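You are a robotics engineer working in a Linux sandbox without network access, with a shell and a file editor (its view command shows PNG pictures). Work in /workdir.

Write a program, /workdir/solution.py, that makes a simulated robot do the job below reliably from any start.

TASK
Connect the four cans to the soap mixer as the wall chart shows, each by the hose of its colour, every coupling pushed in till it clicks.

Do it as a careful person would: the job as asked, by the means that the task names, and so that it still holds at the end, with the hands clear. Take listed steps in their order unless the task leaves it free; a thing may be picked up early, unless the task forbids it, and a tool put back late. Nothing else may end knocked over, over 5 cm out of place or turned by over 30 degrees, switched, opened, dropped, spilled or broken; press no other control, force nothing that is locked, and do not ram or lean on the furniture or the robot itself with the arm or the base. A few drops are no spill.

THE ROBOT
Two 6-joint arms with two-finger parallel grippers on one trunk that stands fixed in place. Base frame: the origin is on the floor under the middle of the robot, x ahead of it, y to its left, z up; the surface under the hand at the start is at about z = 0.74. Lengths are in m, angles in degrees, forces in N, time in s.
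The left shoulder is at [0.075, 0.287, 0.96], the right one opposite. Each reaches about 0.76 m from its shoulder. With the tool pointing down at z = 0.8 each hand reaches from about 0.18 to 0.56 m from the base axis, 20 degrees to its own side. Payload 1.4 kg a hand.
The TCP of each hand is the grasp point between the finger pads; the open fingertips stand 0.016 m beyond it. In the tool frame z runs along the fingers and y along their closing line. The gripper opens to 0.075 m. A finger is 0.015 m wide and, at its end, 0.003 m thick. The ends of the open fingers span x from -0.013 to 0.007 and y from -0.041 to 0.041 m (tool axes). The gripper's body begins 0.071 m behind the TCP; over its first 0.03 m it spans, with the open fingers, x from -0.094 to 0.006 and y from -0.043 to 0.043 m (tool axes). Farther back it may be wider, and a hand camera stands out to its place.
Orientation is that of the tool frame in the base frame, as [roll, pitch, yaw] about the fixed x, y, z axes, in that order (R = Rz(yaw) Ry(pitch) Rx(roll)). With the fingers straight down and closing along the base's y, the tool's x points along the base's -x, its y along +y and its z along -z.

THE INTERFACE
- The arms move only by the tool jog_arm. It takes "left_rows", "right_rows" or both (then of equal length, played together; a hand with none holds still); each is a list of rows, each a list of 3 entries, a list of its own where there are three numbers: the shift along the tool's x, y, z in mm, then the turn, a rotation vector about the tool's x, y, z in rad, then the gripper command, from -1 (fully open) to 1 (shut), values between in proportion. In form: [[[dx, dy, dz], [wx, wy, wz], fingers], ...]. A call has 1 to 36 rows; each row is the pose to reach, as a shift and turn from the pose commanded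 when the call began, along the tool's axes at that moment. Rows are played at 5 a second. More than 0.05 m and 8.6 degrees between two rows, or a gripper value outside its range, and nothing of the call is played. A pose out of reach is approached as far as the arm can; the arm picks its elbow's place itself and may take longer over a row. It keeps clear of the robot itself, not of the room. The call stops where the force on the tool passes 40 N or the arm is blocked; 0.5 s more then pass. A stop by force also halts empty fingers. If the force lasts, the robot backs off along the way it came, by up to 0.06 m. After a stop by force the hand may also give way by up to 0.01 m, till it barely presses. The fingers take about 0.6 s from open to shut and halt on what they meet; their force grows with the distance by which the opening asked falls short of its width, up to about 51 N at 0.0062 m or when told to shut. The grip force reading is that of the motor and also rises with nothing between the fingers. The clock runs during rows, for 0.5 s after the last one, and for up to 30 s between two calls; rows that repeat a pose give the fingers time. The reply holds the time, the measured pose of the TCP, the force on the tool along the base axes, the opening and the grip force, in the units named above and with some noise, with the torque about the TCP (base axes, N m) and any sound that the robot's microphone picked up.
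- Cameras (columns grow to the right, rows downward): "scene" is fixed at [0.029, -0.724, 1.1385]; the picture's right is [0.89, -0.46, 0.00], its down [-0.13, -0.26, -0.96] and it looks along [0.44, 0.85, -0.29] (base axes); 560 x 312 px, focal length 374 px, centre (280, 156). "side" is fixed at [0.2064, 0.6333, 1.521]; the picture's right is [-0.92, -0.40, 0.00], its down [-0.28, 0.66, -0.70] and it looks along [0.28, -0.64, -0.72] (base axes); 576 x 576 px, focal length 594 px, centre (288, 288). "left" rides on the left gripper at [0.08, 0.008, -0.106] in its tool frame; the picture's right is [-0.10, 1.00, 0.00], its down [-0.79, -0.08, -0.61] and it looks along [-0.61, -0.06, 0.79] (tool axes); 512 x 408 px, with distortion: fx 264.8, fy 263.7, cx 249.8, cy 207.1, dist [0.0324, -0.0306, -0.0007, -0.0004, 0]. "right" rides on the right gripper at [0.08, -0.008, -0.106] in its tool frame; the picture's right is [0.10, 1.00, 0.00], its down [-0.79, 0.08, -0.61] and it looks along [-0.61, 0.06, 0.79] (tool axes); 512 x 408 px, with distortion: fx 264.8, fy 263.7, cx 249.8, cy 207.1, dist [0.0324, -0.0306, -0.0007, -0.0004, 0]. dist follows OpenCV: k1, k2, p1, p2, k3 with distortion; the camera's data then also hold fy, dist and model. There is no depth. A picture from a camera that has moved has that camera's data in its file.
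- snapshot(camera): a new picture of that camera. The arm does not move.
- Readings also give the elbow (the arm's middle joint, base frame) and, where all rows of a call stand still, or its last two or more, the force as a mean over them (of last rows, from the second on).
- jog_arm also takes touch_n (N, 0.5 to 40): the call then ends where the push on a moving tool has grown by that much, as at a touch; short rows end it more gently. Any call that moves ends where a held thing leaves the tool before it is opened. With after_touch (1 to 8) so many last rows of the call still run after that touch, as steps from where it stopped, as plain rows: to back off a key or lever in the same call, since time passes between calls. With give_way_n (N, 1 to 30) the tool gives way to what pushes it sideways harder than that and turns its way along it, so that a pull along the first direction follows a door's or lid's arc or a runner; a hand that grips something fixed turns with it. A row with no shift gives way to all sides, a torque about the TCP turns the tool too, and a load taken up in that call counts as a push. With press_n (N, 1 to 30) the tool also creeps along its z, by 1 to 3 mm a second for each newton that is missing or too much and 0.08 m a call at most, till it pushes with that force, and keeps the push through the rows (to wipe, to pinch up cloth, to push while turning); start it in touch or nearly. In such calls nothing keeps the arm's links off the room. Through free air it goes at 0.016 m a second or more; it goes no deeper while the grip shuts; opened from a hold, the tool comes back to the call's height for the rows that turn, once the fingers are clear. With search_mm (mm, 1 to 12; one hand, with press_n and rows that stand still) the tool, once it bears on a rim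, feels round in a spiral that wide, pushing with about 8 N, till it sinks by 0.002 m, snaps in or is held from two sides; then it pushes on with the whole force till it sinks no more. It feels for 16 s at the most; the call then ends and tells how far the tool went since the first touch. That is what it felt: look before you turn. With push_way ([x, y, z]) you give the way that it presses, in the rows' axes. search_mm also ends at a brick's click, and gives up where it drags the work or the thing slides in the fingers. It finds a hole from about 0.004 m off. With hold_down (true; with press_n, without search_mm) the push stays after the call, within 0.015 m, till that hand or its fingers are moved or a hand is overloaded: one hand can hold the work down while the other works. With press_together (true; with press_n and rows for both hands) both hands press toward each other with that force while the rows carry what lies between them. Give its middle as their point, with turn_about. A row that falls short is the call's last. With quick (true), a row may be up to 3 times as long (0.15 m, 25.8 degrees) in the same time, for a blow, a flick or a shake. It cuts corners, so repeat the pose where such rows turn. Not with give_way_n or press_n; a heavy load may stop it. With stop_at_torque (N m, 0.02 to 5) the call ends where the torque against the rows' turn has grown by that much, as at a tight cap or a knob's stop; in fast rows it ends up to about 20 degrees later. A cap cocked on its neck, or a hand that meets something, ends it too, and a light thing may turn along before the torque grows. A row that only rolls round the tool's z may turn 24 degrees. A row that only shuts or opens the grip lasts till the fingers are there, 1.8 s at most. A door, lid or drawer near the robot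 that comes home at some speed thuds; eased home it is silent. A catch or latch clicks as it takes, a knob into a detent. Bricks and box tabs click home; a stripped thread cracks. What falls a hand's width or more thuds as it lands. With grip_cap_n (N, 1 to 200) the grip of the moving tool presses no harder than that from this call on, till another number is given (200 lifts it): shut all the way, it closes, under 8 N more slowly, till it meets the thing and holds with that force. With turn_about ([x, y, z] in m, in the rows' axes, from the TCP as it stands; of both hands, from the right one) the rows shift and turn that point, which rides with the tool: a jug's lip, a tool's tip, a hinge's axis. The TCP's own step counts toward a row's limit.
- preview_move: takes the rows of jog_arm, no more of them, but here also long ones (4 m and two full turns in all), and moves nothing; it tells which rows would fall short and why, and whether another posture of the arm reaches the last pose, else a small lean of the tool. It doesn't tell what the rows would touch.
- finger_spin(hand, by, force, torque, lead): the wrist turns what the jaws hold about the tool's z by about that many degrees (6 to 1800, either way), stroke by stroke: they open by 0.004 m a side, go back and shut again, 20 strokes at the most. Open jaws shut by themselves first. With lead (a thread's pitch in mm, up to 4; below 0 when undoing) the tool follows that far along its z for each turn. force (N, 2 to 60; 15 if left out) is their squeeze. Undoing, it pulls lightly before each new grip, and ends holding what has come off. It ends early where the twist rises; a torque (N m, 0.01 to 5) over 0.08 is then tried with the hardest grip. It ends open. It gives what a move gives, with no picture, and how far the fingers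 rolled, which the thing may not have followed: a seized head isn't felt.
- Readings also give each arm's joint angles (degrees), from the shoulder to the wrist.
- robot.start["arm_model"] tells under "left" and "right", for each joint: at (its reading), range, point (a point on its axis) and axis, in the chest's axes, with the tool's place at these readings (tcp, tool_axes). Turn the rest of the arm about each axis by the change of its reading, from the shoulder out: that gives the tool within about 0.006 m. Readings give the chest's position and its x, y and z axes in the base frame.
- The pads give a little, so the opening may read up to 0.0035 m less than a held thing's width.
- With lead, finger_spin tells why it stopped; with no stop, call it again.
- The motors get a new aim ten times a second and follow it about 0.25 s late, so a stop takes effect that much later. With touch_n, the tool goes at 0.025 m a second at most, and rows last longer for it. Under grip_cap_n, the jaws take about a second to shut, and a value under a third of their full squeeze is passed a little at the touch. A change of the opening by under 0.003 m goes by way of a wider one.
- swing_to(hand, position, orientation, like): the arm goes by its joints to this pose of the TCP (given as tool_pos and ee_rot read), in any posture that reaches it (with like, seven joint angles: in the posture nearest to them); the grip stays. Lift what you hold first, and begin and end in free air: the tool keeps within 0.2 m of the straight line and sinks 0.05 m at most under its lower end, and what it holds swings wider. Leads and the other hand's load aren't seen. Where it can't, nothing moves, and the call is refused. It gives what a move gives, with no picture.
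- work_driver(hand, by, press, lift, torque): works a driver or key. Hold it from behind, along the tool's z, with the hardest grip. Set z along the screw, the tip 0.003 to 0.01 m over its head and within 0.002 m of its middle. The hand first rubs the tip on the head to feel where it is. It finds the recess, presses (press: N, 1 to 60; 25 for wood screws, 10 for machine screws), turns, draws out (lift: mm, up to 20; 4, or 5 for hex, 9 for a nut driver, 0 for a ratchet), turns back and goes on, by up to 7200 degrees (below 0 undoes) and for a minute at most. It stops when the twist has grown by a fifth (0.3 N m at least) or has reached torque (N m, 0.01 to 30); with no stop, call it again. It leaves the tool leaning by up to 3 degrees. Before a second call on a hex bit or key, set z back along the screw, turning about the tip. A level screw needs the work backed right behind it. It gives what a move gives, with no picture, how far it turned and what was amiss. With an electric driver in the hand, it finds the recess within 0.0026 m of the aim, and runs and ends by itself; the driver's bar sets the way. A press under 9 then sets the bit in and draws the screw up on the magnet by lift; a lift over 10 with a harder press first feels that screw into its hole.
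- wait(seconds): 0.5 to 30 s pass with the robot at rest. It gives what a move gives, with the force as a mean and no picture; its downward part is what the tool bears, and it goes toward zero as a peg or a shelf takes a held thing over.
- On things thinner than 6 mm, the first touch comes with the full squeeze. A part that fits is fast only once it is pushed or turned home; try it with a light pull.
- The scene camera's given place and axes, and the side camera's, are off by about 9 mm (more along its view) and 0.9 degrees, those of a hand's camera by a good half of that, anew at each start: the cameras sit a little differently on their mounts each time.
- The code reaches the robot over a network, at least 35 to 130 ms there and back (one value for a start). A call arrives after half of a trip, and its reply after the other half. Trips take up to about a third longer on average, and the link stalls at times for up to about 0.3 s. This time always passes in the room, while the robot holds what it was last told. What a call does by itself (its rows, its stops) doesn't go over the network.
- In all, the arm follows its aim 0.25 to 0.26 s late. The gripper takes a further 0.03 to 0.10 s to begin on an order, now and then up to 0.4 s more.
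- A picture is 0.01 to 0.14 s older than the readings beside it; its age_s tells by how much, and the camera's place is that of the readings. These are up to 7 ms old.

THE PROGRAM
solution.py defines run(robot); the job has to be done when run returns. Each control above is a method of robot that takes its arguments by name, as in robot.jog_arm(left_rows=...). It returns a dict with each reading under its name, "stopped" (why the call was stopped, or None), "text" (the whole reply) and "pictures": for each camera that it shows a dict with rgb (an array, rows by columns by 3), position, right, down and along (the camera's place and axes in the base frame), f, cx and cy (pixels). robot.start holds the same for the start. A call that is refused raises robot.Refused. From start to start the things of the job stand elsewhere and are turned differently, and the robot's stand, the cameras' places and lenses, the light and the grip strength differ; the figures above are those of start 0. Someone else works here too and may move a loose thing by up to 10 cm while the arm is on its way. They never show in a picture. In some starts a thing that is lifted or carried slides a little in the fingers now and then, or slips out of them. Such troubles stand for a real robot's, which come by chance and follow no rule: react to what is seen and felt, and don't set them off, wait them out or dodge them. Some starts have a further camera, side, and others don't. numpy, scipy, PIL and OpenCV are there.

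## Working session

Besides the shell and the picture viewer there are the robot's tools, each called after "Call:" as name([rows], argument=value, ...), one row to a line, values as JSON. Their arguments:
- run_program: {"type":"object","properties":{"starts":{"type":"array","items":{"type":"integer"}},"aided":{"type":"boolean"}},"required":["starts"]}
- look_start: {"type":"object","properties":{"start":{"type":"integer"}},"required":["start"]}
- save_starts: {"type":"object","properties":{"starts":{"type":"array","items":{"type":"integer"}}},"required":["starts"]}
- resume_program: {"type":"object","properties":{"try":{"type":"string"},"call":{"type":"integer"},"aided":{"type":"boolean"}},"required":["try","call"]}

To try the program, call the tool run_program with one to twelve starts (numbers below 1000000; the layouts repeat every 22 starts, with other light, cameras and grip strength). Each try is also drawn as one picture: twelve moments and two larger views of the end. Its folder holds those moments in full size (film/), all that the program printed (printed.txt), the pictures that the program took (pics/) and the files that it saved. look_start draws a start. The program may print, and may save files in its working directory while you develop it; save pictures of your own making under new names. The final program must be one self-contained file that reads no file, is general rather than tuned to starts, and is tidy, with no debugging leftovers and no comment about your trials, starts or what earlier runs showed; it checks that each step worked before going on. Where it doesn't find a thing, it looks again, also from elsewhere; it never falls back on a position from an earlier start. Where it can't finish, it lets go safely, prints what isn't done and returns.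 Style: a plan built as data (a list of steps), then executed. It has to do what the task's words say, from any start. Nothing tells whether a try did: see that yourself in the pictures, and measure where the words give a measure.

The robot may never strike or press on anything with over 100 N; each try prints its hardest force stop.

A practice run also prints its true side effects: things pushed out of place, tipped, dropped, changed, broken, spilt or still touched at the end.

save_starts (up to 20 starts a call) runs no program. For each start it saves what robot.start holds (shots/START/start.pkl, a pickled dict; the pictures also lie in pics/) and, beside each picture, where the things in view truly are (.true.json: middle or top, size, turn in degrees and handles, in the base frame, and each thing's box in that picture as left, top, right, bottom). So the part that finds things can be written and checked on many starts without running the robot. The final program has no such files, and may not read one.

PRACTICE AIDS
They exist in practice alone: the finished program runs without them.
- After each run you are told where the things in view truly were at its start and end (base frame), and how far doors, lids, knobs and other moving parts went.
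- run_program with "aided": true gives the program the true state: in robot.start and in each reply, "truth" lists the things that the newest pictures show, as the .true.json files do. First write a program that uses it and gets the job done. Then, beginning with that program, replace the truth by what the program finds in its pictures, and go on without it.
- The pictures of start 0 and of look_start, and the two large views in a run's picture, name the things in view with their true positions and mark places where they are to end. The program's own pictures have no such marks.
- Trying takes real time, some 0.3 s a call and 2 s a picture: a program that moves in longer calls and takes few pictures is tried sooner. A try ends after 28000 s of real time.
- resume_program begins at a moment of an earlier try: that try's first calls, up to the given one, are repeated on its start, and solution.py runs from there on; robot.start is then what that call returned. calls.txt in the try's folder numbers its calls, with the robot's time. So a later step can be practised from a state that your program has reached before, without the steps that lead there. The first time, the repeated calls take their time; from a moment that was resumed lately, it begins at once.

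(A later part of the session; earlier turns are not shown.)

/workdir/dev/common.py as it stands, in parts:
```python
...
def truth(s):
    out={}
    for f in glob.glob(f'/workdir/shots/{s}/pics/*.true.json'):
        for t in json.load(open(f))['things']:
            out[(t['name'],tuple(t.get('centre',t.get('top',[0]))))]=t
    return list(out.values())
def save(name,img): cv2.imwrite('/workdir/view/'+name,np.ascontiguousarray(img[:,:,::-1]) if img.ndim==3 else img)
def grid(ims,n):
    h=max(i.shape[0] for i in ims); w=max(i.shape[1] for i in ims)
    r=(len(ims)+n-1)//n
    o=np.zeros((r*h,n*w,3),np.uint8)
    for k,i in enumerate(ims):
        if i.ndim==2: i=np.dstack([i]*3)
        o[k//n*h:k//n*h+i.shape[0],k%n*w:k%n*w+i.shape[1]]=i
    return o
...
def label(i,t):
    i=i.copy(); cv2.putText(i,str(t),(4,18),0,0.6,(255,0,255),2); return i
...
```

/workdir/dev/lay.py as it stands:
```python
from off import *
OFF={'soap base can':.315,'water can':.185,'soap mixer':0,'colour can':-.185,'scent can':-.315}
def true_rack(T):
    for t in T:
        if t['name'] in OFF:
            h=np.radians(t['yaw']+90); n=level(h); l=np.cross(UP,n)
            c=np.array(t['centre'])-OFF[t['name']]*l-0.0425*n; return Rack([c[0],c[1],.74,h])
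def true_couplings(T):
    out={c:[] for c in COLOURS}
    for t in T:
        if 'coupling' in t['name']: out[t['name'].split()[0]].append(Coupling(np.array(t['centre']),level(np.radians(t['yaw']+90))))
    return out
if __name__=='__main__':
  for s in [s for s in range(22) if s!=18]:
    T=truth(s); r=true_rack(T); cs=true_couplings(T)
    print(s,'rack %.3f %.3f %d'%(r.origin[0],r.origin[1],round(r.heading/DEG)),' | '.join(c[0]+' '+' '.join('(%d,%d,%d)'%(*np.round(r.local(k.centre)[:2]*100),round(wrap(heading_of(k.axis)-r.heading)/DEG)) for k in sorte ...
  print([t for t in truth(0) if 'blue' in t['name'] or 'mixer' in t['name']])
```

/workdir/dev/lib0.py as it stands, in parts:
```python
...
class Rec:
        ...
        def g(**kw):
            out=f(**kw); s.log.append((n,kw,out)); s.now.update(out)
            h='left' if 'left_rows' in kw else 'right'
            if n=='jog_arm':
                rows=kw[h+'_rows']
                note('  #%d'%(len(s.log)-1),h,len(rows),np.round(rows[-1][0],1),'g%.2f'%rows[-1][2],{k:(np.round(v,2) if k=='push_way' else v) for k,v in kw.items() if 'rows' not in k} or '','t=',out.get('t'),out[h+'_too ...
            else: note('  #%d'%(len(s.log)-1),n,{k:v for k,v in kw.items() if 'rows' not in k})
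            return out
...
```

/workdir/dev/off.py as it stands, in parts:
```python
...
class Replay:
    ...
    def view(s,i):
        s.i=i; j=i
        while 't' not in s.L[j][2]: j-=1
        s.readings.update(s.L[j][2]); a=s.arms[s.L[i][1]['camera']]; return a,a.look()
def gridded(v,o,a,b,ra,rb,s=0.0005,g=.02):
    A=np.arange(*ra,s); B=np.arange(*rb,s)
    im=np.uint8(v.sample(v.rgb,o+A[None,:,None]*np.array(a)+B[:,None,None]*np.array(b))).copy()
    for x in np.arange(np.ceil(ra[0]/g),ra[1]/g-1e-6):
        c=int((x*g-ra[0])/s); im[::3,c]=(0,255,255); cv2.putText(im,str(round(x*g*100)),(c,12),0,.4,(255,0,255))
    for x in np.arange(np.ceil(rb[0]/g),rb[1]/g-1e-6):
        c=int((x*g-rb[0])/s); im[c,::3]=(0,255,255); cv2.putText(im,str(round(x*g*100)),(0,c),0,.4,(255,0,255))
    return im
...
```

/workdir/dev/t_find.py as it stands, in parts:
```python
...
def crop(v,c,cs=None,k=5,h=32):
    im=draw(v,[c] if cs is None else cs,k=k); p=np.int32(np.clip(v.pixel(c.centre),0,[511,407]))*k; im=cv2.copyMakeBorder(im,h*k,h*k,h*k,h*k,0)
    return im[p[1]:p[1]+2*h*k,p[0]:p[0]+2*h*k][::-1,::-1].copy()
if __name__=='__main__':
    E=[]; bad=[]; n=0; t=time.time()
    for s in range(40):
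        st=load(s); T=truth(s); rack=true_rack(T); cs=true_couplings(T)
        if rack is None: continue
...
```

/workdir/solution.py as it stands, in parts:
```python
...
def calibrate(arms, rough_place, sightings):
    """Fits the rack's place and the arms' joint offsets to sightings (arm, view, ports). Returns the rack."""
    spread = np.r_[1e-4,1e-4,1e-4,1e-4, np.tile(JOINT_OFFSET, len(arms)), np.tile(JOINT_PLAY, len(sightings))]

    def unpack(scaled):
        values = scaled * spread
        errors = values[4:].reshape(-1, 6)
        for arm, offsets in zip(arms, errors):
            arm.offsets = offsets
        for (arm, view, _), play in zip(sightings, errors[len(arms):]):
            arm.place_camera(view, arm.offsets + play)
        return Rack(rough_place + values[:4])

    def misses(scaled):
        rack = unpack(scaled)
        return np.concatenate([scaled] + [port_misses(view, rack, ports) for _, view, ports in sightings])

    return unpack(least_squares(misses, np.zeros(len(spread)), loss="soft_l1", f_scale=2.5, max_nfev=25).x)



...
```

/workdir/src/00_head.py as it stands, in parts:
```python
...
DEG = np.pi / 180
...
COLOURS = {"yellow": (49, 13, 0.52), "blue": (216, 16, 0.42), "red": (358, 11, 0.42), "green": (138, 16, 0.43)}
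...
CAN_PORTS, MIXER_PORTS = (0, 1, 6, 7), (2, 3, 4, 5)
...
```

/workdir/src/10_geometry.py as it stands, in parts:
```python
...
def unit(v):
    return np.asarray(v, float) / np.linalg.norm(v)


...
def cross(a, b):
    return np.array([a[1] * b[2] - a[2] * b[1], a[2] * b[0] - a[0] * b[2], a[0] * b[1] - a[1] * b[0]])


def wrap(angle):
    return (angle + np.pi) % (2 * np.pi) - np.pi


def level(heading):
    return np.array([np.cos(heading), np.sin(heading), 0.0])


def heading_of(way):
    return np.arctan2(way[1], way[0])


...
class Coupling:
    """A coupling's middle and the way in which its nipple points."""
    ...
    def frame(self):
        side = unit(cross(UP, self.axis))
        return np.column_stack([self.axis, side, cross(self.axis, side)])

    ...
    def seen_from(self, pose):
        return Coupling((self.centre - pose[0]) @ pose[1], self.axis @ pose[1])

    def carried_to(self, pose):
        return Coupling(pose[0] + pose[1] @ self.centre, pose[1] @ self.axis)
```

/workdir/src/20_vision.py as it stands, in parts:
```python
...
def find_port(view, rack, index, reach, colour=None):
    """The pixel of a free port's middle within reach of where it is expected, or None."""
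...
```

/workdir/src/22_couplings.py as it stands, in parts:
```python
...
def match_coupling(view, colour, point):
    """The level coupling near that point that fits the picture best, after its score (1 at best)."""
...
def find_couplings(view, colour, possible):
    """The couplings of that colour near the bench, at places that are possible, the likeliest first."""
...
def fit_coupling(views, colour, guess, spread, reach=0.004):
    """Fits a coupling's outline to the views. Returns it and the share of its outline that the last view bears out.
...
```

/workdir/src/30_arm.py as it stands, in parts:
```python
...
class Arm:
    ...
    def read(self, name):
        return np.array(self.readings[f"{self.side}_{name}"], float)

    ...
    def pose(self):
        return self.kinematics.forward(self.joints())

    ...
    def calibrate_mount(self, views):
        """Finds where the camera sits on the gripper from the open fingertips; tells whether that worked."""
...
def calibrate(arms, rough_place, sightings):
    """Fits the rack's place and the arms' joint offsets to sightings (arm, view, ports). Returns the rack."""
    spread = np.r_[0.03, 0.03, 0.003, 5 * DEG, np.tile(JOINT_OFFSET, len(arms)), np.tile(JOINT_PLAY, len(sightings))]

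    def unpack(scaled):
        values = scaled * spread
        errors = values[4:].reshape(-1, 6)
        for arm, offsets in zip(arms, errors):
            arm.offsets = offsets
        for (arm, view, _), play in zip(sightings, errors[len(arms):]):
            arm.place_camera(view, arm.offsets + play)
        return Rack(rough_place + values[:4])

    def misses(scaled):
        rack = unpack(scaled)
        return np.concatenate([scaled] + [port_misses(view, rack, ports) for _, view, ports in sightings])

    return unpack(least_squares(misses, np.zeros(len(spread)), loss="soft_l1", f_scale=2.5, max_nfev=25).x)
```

View /workdir/view/a.png

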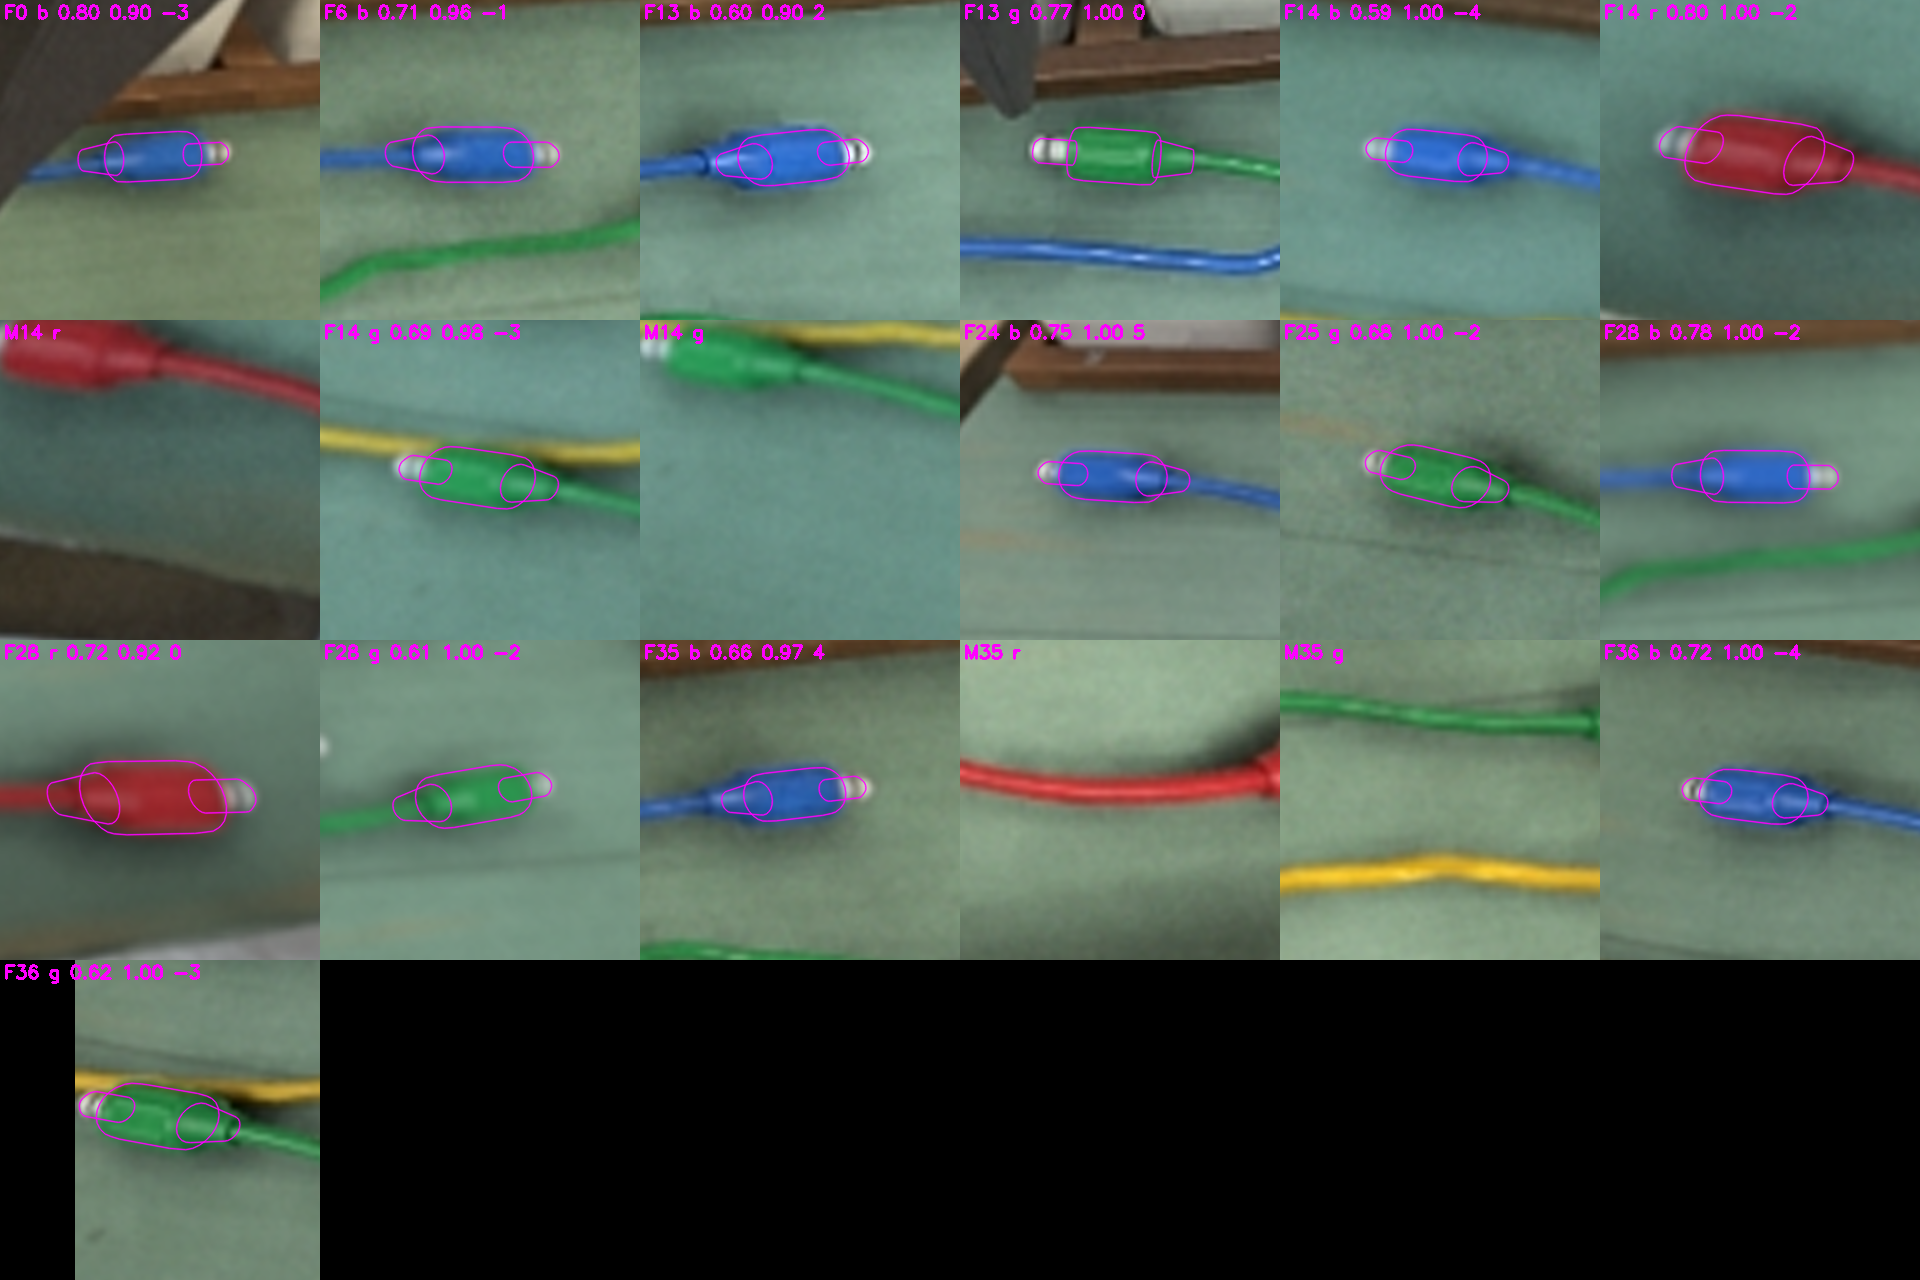

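```bash
cd /workdir/dev; cat > t_fit.py <<'E'
from t_find import *
def calib(run,s,ids):
    L=log(run,s); r=Replay(L); rack=true_rack(truth(s%22)); place=np.r_[rack.origin,rack.heading]; cols=dict(zip(CAN_PORTS,COLOURS)); S=[]
    for h,I in zip(('left','right'),ids):
        r.arms[h].calibrate_mount([r.view(i)[1] for i in I[:2]])
        for i in I[1:]:
            a,v=r.view(i); ports={}
            for idx,reach in ((CAN_PORTS,.08),(range(8),.02)):
                for k in idx:
                    px=find_port(v,rack,k,reach,cols.get(k))
                    if px is not None: ports[k]=px
                if ports: calibrate(list(r.arms.values()),place,S+[(a,v,ports)])
            if ports: S.append((a,v,ports))
    return L,r,rack
exec(open('/workdir/src/30_arm.py').read().replace('0.03, 0.03, 0.003, 5 * DEG','1e-4,1e-4,1e-4,1e-4'))
def tc(L,i,col):
    t=L[i][2]['truth']; t=t['things'] if isinstance(t,dict) else t
    return [(Coupling(np.array(x['centre']),level(np.radians(x['yaw']+90))),x['tilt']) for x in t if x['name']==col+' coupling']
if __name__=='__main__':
  ims=[]
  for run,seqs in ((6,[(31,33,35,37,39,41),(51,53,55,57,61,68)]),(5,[(30,35,40,42,48,58)])):
    L,r,rack=calib(run,0,[(4,6,8,10,12,14),(17,19,21,23,25,27)])
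    for seq in seqs:
        V=[]; g=None
        for n,i in enumerate(seq):
            a,v=r.view(i); c,tilt=min(tc(L,i,'green'),key=lambda c:np.linalg.norm(c[0].centre-a.pose()[0])); t=time.time()
            if n==0: g=min(find_couplings(v,'green',lambda p:np.linalg.norm(p-c.centre)<.12),key=lambda f:np.linalg.norm(f.centre-c.centre))
            if n<4: V.append(v); g,q=fit_coupling(V,'green',g,[.005,.005,.004,.2,.15]); held=g.seen_from(a.pose()); held.centre[1]=0; held.axis[1]=0
            else: g,q=fit_coupling([v],'green',held.carried_to(a.pose()),[.003,.0005,.003,.02,.1])
            h=g.seen_from(a.pose()); ht=c.seen_from(a.pose())
            print(run,i,'err',(g.centre-c.centre)@c.frame()*1000,'dh %.1f pitch %.1f/%d q %.2f t %.1f'%(wrap(heading_of(g.axis)-heading_of(c.axis))/DEG,np.arcsin(g.axis[2])/DEG,90-tilt,q,time.time()-t),h.centre*1000)
            ims.append(label(crop(v,g,k=4,h=40),i))
    if run==6:
        for i,col in ((59,'red'),(59,'yellow'),(48,'yellow')):
            a,v=r.view(i); c=min(tc(L,i,col),key=lambda c:c[0].centre[1])[0]; g,q=fit_coupling([v],col,c,[.005,.005,.004,.2,.15]); print(col,(g.centre-c.centre)*1000,q); ims.append(crop(v,g,k=4,h=40))
            if col=='red': big=gridded(v,g.centre,g.axis,unit(cross(g.axis,g.centre-v.position)),(-.035,.035),(-.016,.016),.0001,.005)
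        a,v=r.view(33); hid=np.uint8(v.rgb); hid[cv2.Canny(v.hidden*255,1,1)>0]=(255,0,255)
  save('a.png',grid([grid(ims,6),grid([big,hid],2)],1)[:1280+410])
E
python3 t_fit.py
```

```text
6 31 err [-3.9177 -2.3325  2.5808] dh 0.5 pitch -1.6/0 q 1.00 t 0.2 [ -1.3919  -0.2102 118.8158]
6 33 err [-3.5808 -1.4605  4.835 ] dh 0.5 pitch -3.1/0 q 1.00 t 0.1 [ 0.8649 -2.049  64.8104]
6 35 err [-2.9093 -1.3607  3.1521] dh 0.5 pitch -2.9/0 q 0.94 t 0.2 [ 0.3237 -1.5614 24.9084]
6 37 err [-3.6575 -1.0841  3.713 ] dh 0.5 pitch -4.4/0 q 0.94 t 0.2 [ 1.1011 -2.3598  4.9104]
6 39 err [-2.7822 -1.0284  2.02  ] dh 1.5 pitch -2.4/0 q 0.52 t 0.1 [0.3054 0.543  6.4049]
6 41 err [-2.747  -0.4101  2.4089] dh 1.5 pitch -1.0/0 q 0.54 t 0.1 [-0.1221  0.5347  7.1817]Traceback (most recent call last):
  File "/workdir/dev/t_fit.py", line 27, in <module>
    if n==0: g=min(find_couplings(v,'green',lambda p:np.linalg.norm(p-c.centre)<.12),key=lambda f:np.linalg.norm(f.centre-c.centre))
               ~~~^^^^^^^^^^^^^^^^^^^^^^^^^^^^^^^^^^^^^^^^^^^^^^^^^^^^^^^^^^^^^^^^^^^^^^^^^^^^^^^^^^^^^^^^^^^^^^^^^^^^^^^^^^^^^^^^^^
ValueError: min() iterable argument is empty
```

View /workdir/view/a.png

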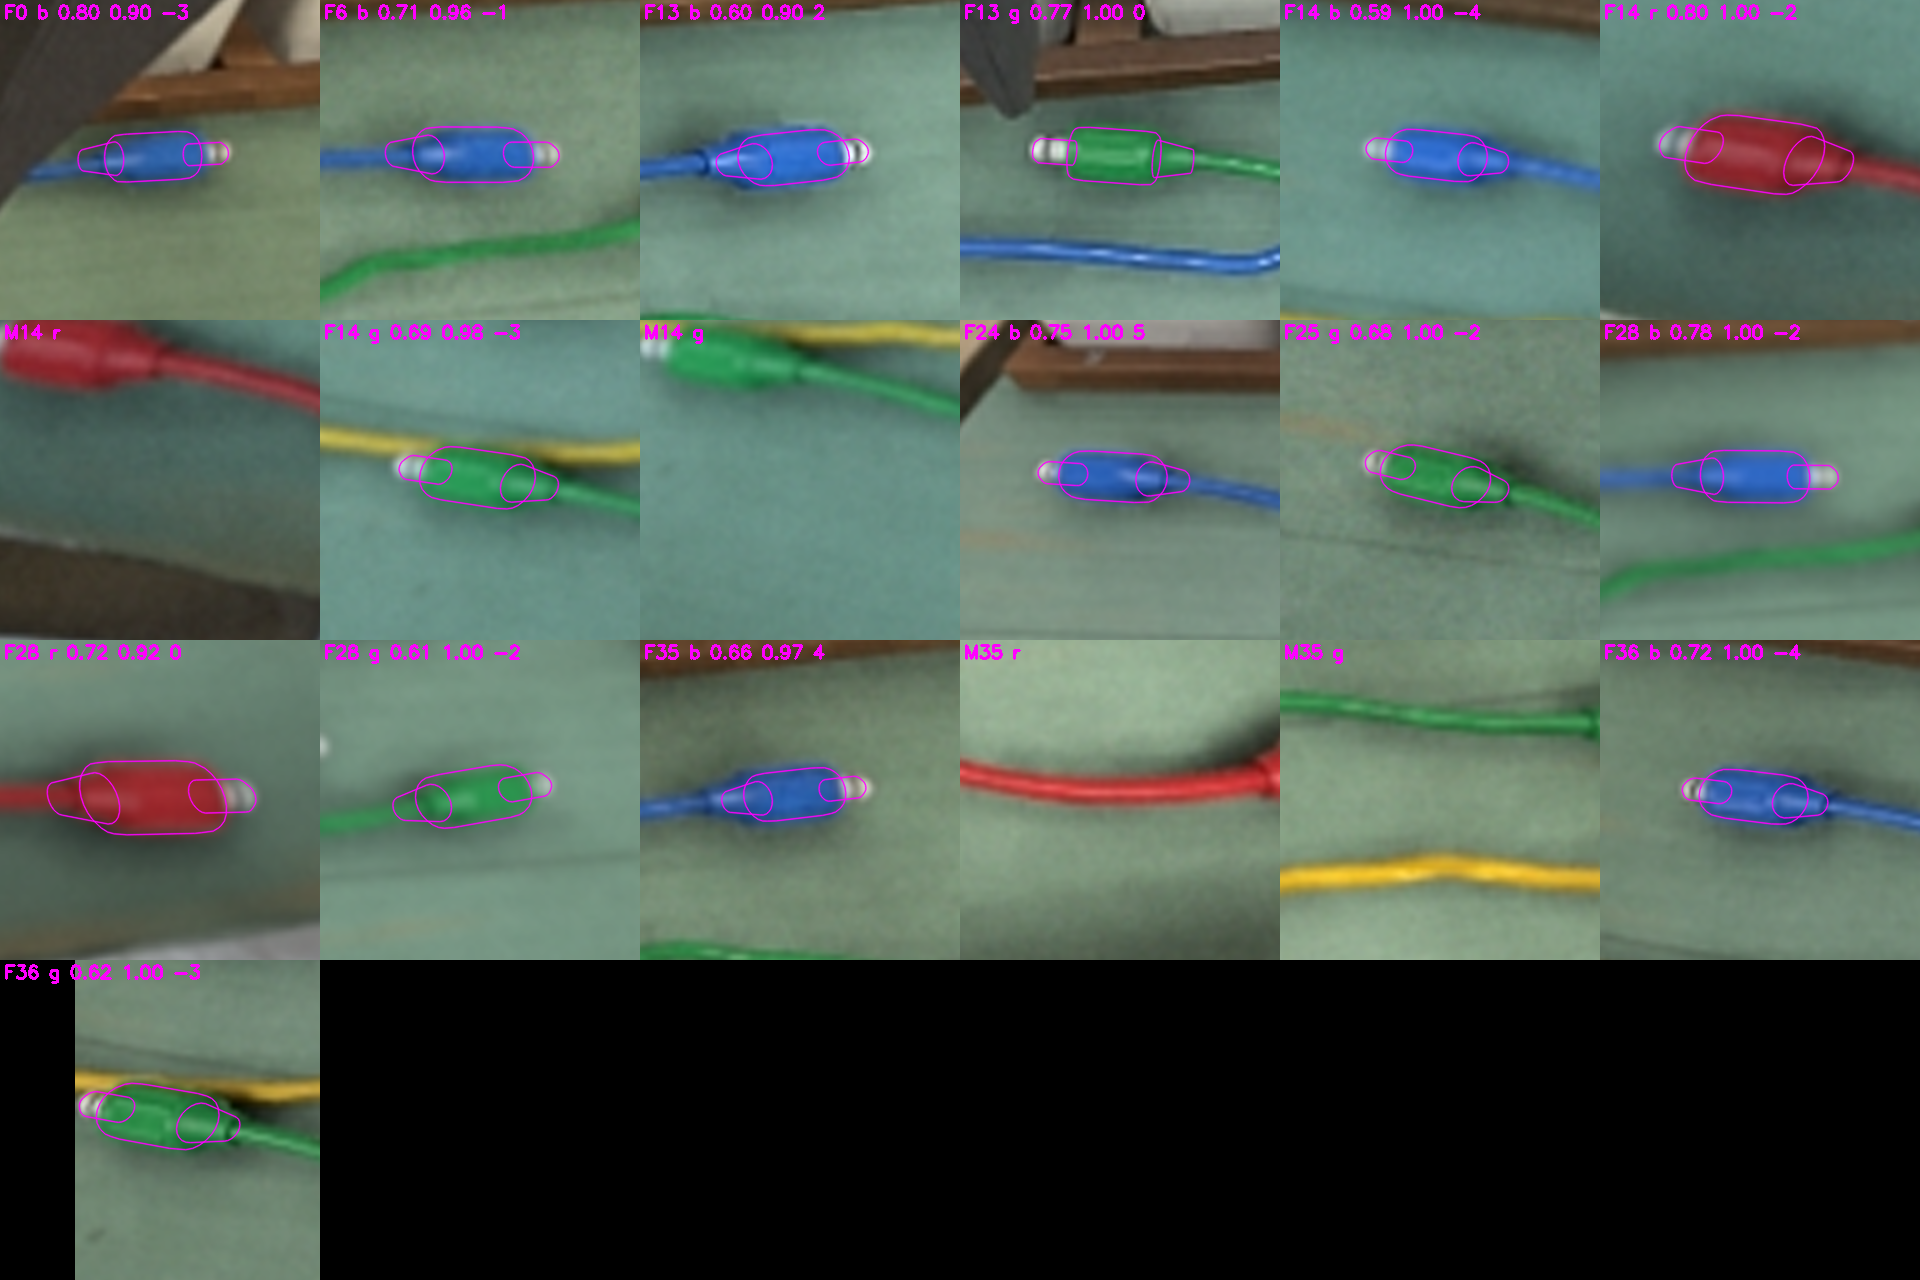

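```bash
cd /workdir/dev; sed -i 's/(51,53,55,57,61,68)/(48,53,55,57,61,68)/; s/(30,35,40,42,48,58)/(35,35,40,42,48,58)/' t_fit.py; python3 t_fit.py
```

```text
6 31 err [-3.9177 -2.3325  2.5808] dh 0.5 pitch -1.6/0 q 1.00 t 0.2 [ -1.3919  -0.2102 118.8158]
6 33 err [-3.5808 -1.4605  4.835 ] dh 0.5 pitch -3.1/0 q 1.00 t 0.1 [ 0.8649 -2.049  64.8104]
6 35 err [-2.9093 -1.3607  3.1521] dh 0.5 pitch -2.9/0 q 0.94 t 0.2 [ 0.3237 -1.5614 24.9084]
6 37 err [-3.6575 -1.0841  3.713 ] dh 0.5 pitch -4.4/0 q 0.94 t 0.2 [ 1.1011 -2.3598  4.9104]
6 39 err [-2.7822 -1.0284  2.02  ] dh 1.5 pitch -2.4/0 q 0.52 t 0.1 [0.3054 0.543  6.4049]
6 41 err [-2.747  -0.4101  2.4089] dh 1.5 pitch -1.0/0 q 0.54 t 0.1 [-0.1221  0.5347  7.1817]
6 48 err [-1.413  -1.4383 -0.003 ] dh -1.1 pitch -10.0/12 q 1.00 t 0.2 [-3.4696 -7.7198 82.3921]
6 53 err [-2.1719 -0.3502  0.6727] dh -0.7 pitch -11.5/12 q 0.56 t 0.1 [39.1762  1.0135 57.6052]
6 55 err [-2.9351  1.1387 -1.2166] dh -0.2 pitch -14.9/12 q 0.76 t 0.2 [11.9693 -0.4009 30.6367]
6 57 err [-5.2238  1.1456 -0.6388] dh 5.0 pitch -14.8/11 q 0.24 t 0.2 [-0.5169 -6.8409 10.7783]
6 61 err [-3.0558  1.1343  0.9586] dh -0.6 pitch -13.0/11 q 0.44 t 0.1 [-4.1083  0.4488 12.985 ]
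6 68 err [-4.9372 -0.6402  1.8738] dh -0.2 pitch -14.3/12 q 0.48 t 0.0 [-2.6449  0.7749 10.5441]
red [-1.3614  1.1017  0.1056] 0.7611940298507462
yellow [-1.8567  2.0369 -0.3615] 0.8909090909090909
yellow [-2.4249  0.3796  4.9046] 0.9838709677419355Traceback (most recent call last):
  File "/workdir/dev/t_fit.py", line 27, in <module>
    if n==0: g=min(find_couplings(v,'green',lambda p:np.linalg.norm(p-c.centre)<.12),key=lambda f:np.linalg.norm(f.centre-c.centre))
               ~~~^^^^^^^^^^^^^^^^^^^^^^^^^^^^^^^^^^^^^^^^^^^^^^^^^^^^^^^^^^^^^^^^^^^^^^^^^^^^^^^^^^^^^^^^^^^^^^^^^^^^^^^^^^^^^^^^^^
ValueError: min() iterable argument is empty
```

View /workdir/view/a.png

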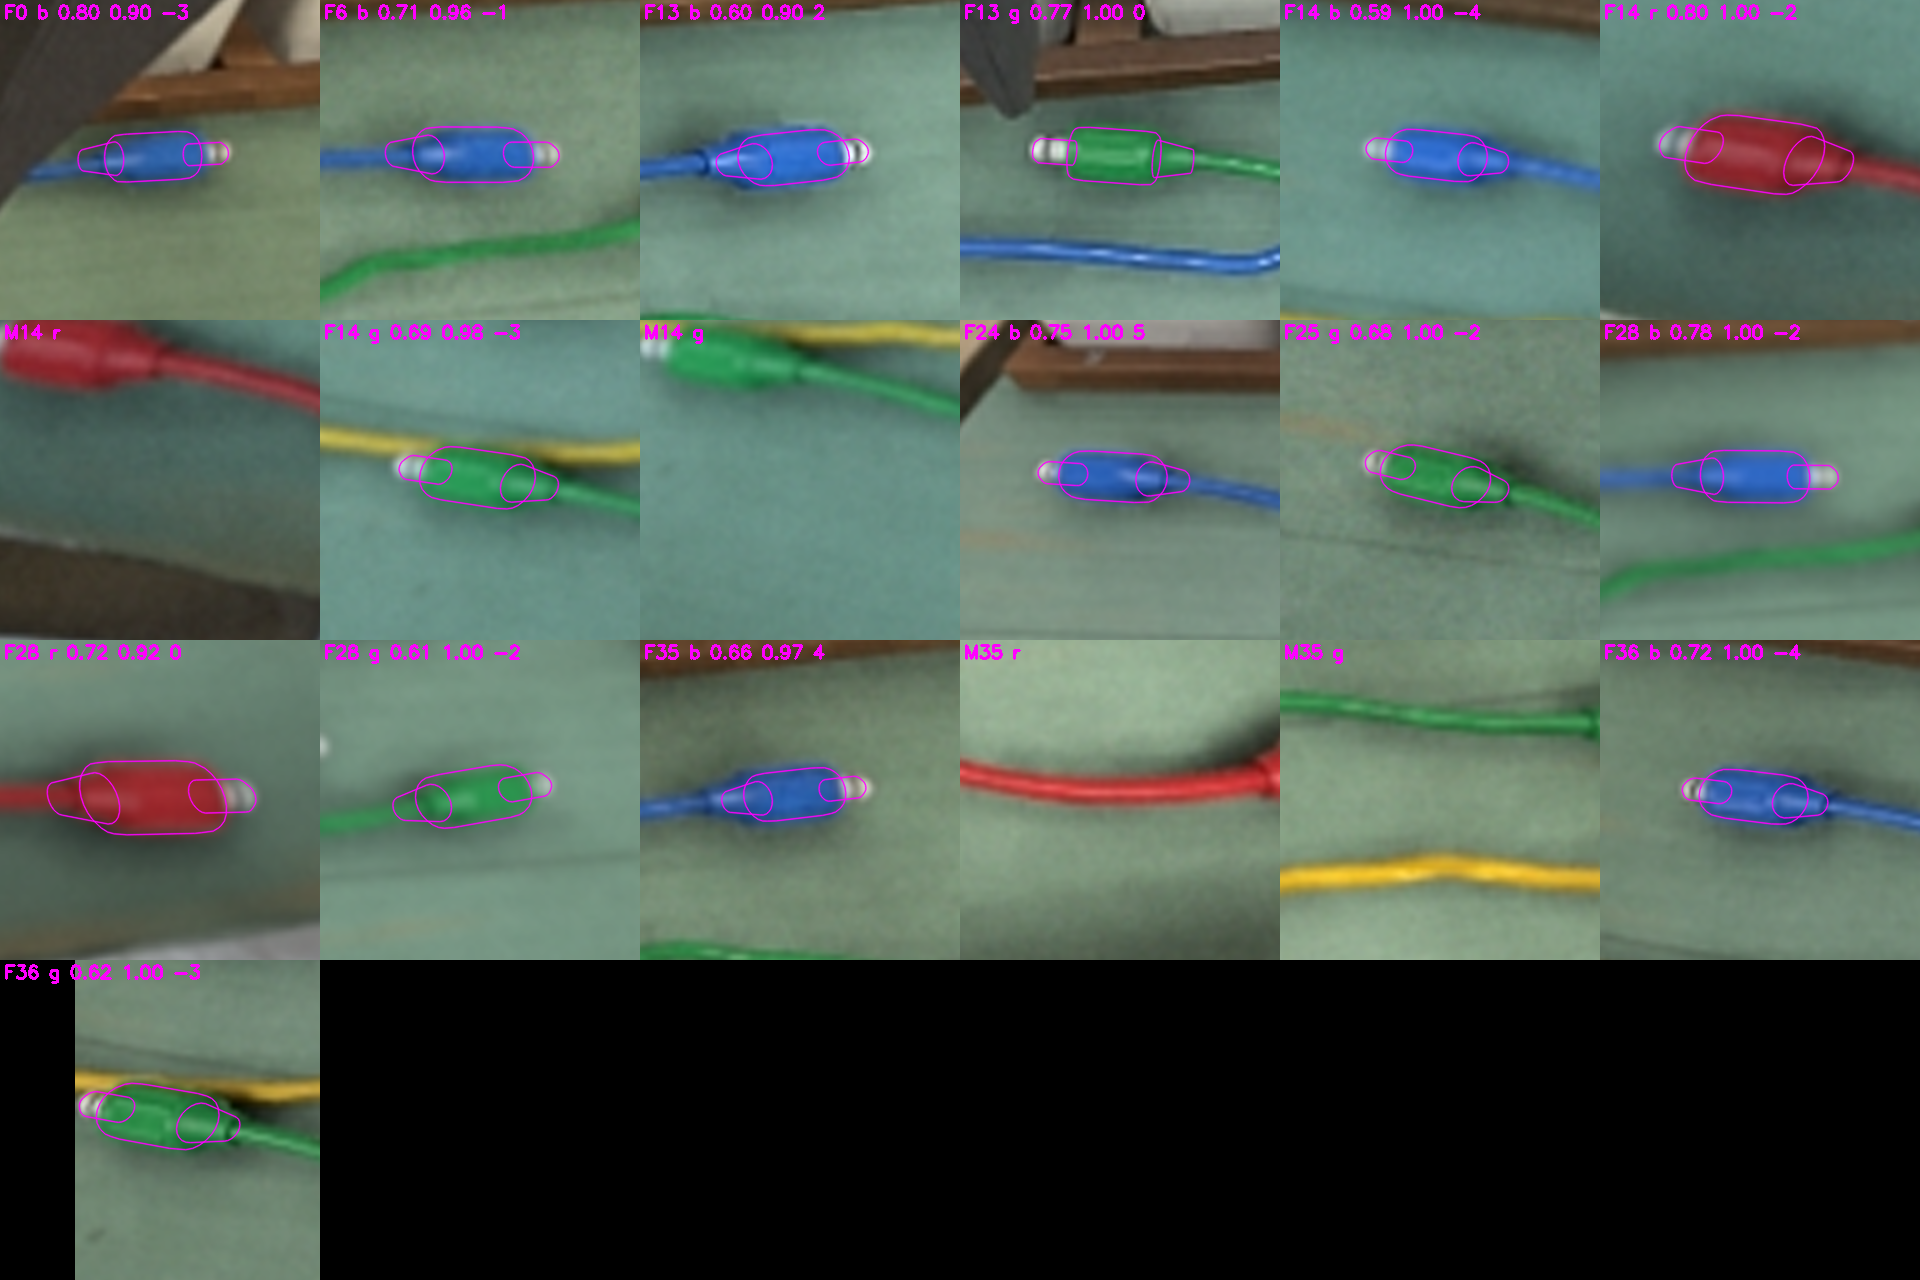

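```bash
cd /workdir/dev; python3 - <<'E'
s=open('t_fit.py').read()
s=s.replace("if n==0: g=min(find_couplings(v,'green',lambda p:np.linalg.norm(p-c.centre)<.12),key=lambda f:np.linalg.norm(f.centre-c.centre))","if n==0: g=min(find_couplings(v,'green',lambda p:np.linalg.norm(p-c.centre)<.12) or [c],key=lambda f:np.linalg.norm(f.centre-c.centre)); print(match_coupling(v,'green',c.centre)); mk=np.uint8(v.masks['green'])[::-1,::-1]*255")
s=s.replace("grid([big,hid],2)","np.hstack([cv2.copyMakeBorder(big,0,408-len(big),0,0,0),hid,np.dstack([mk]*3)])")
open('t_fit.py','w').write(s)
E
python3 t_fit.py | tail -8
```

```text
yellow [-2.4249  0.3796  4.9046] 0.9838709677419355
(np.float32(0.42012832), Coupling(centre=array([0.4238, 0.3557, 0.749 ]), axis=array([0., 1., 0.])))
5 35 err [ 1.8733 -4.037   3.8841] dh 0.5 pitch -3.1/0 q 0.42 t 0.3 [30.8491 -0.4477 55.7113]
5 35 err [ 1.4408 -3.9255  4.6102] dh -0.0 pitch -6.7/0 q 0.41 t 0.1 [30.6312 -0.3587 54.892 ]
5 40 err [-1.7333 -6.4654  5.1227] dh -0.1 pitch -10.3/0 q 0.37 t 0.2 [ 4.9149 -3.0823 24.6861]
5 42 err [-1.7057 -6.8626  4.6245] dh -1.0 pitch -11.1/0 q 0.21 t 0.3 [-0.9853 -5.712  16.8267]
5 48 err [-1.3529 -3.8509  4.9326] dh 0.3 pitch -13.1/0 q 0.05 t 0.1 [-0.3914 -0.1329 17.0645]
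5 58 err [ 3.4424 -3.3879 10.6619] dh -1.5 pitch -13.4/0 q 0.54 t 0.1 [-0.9904 -0.5861 16.9576]
```

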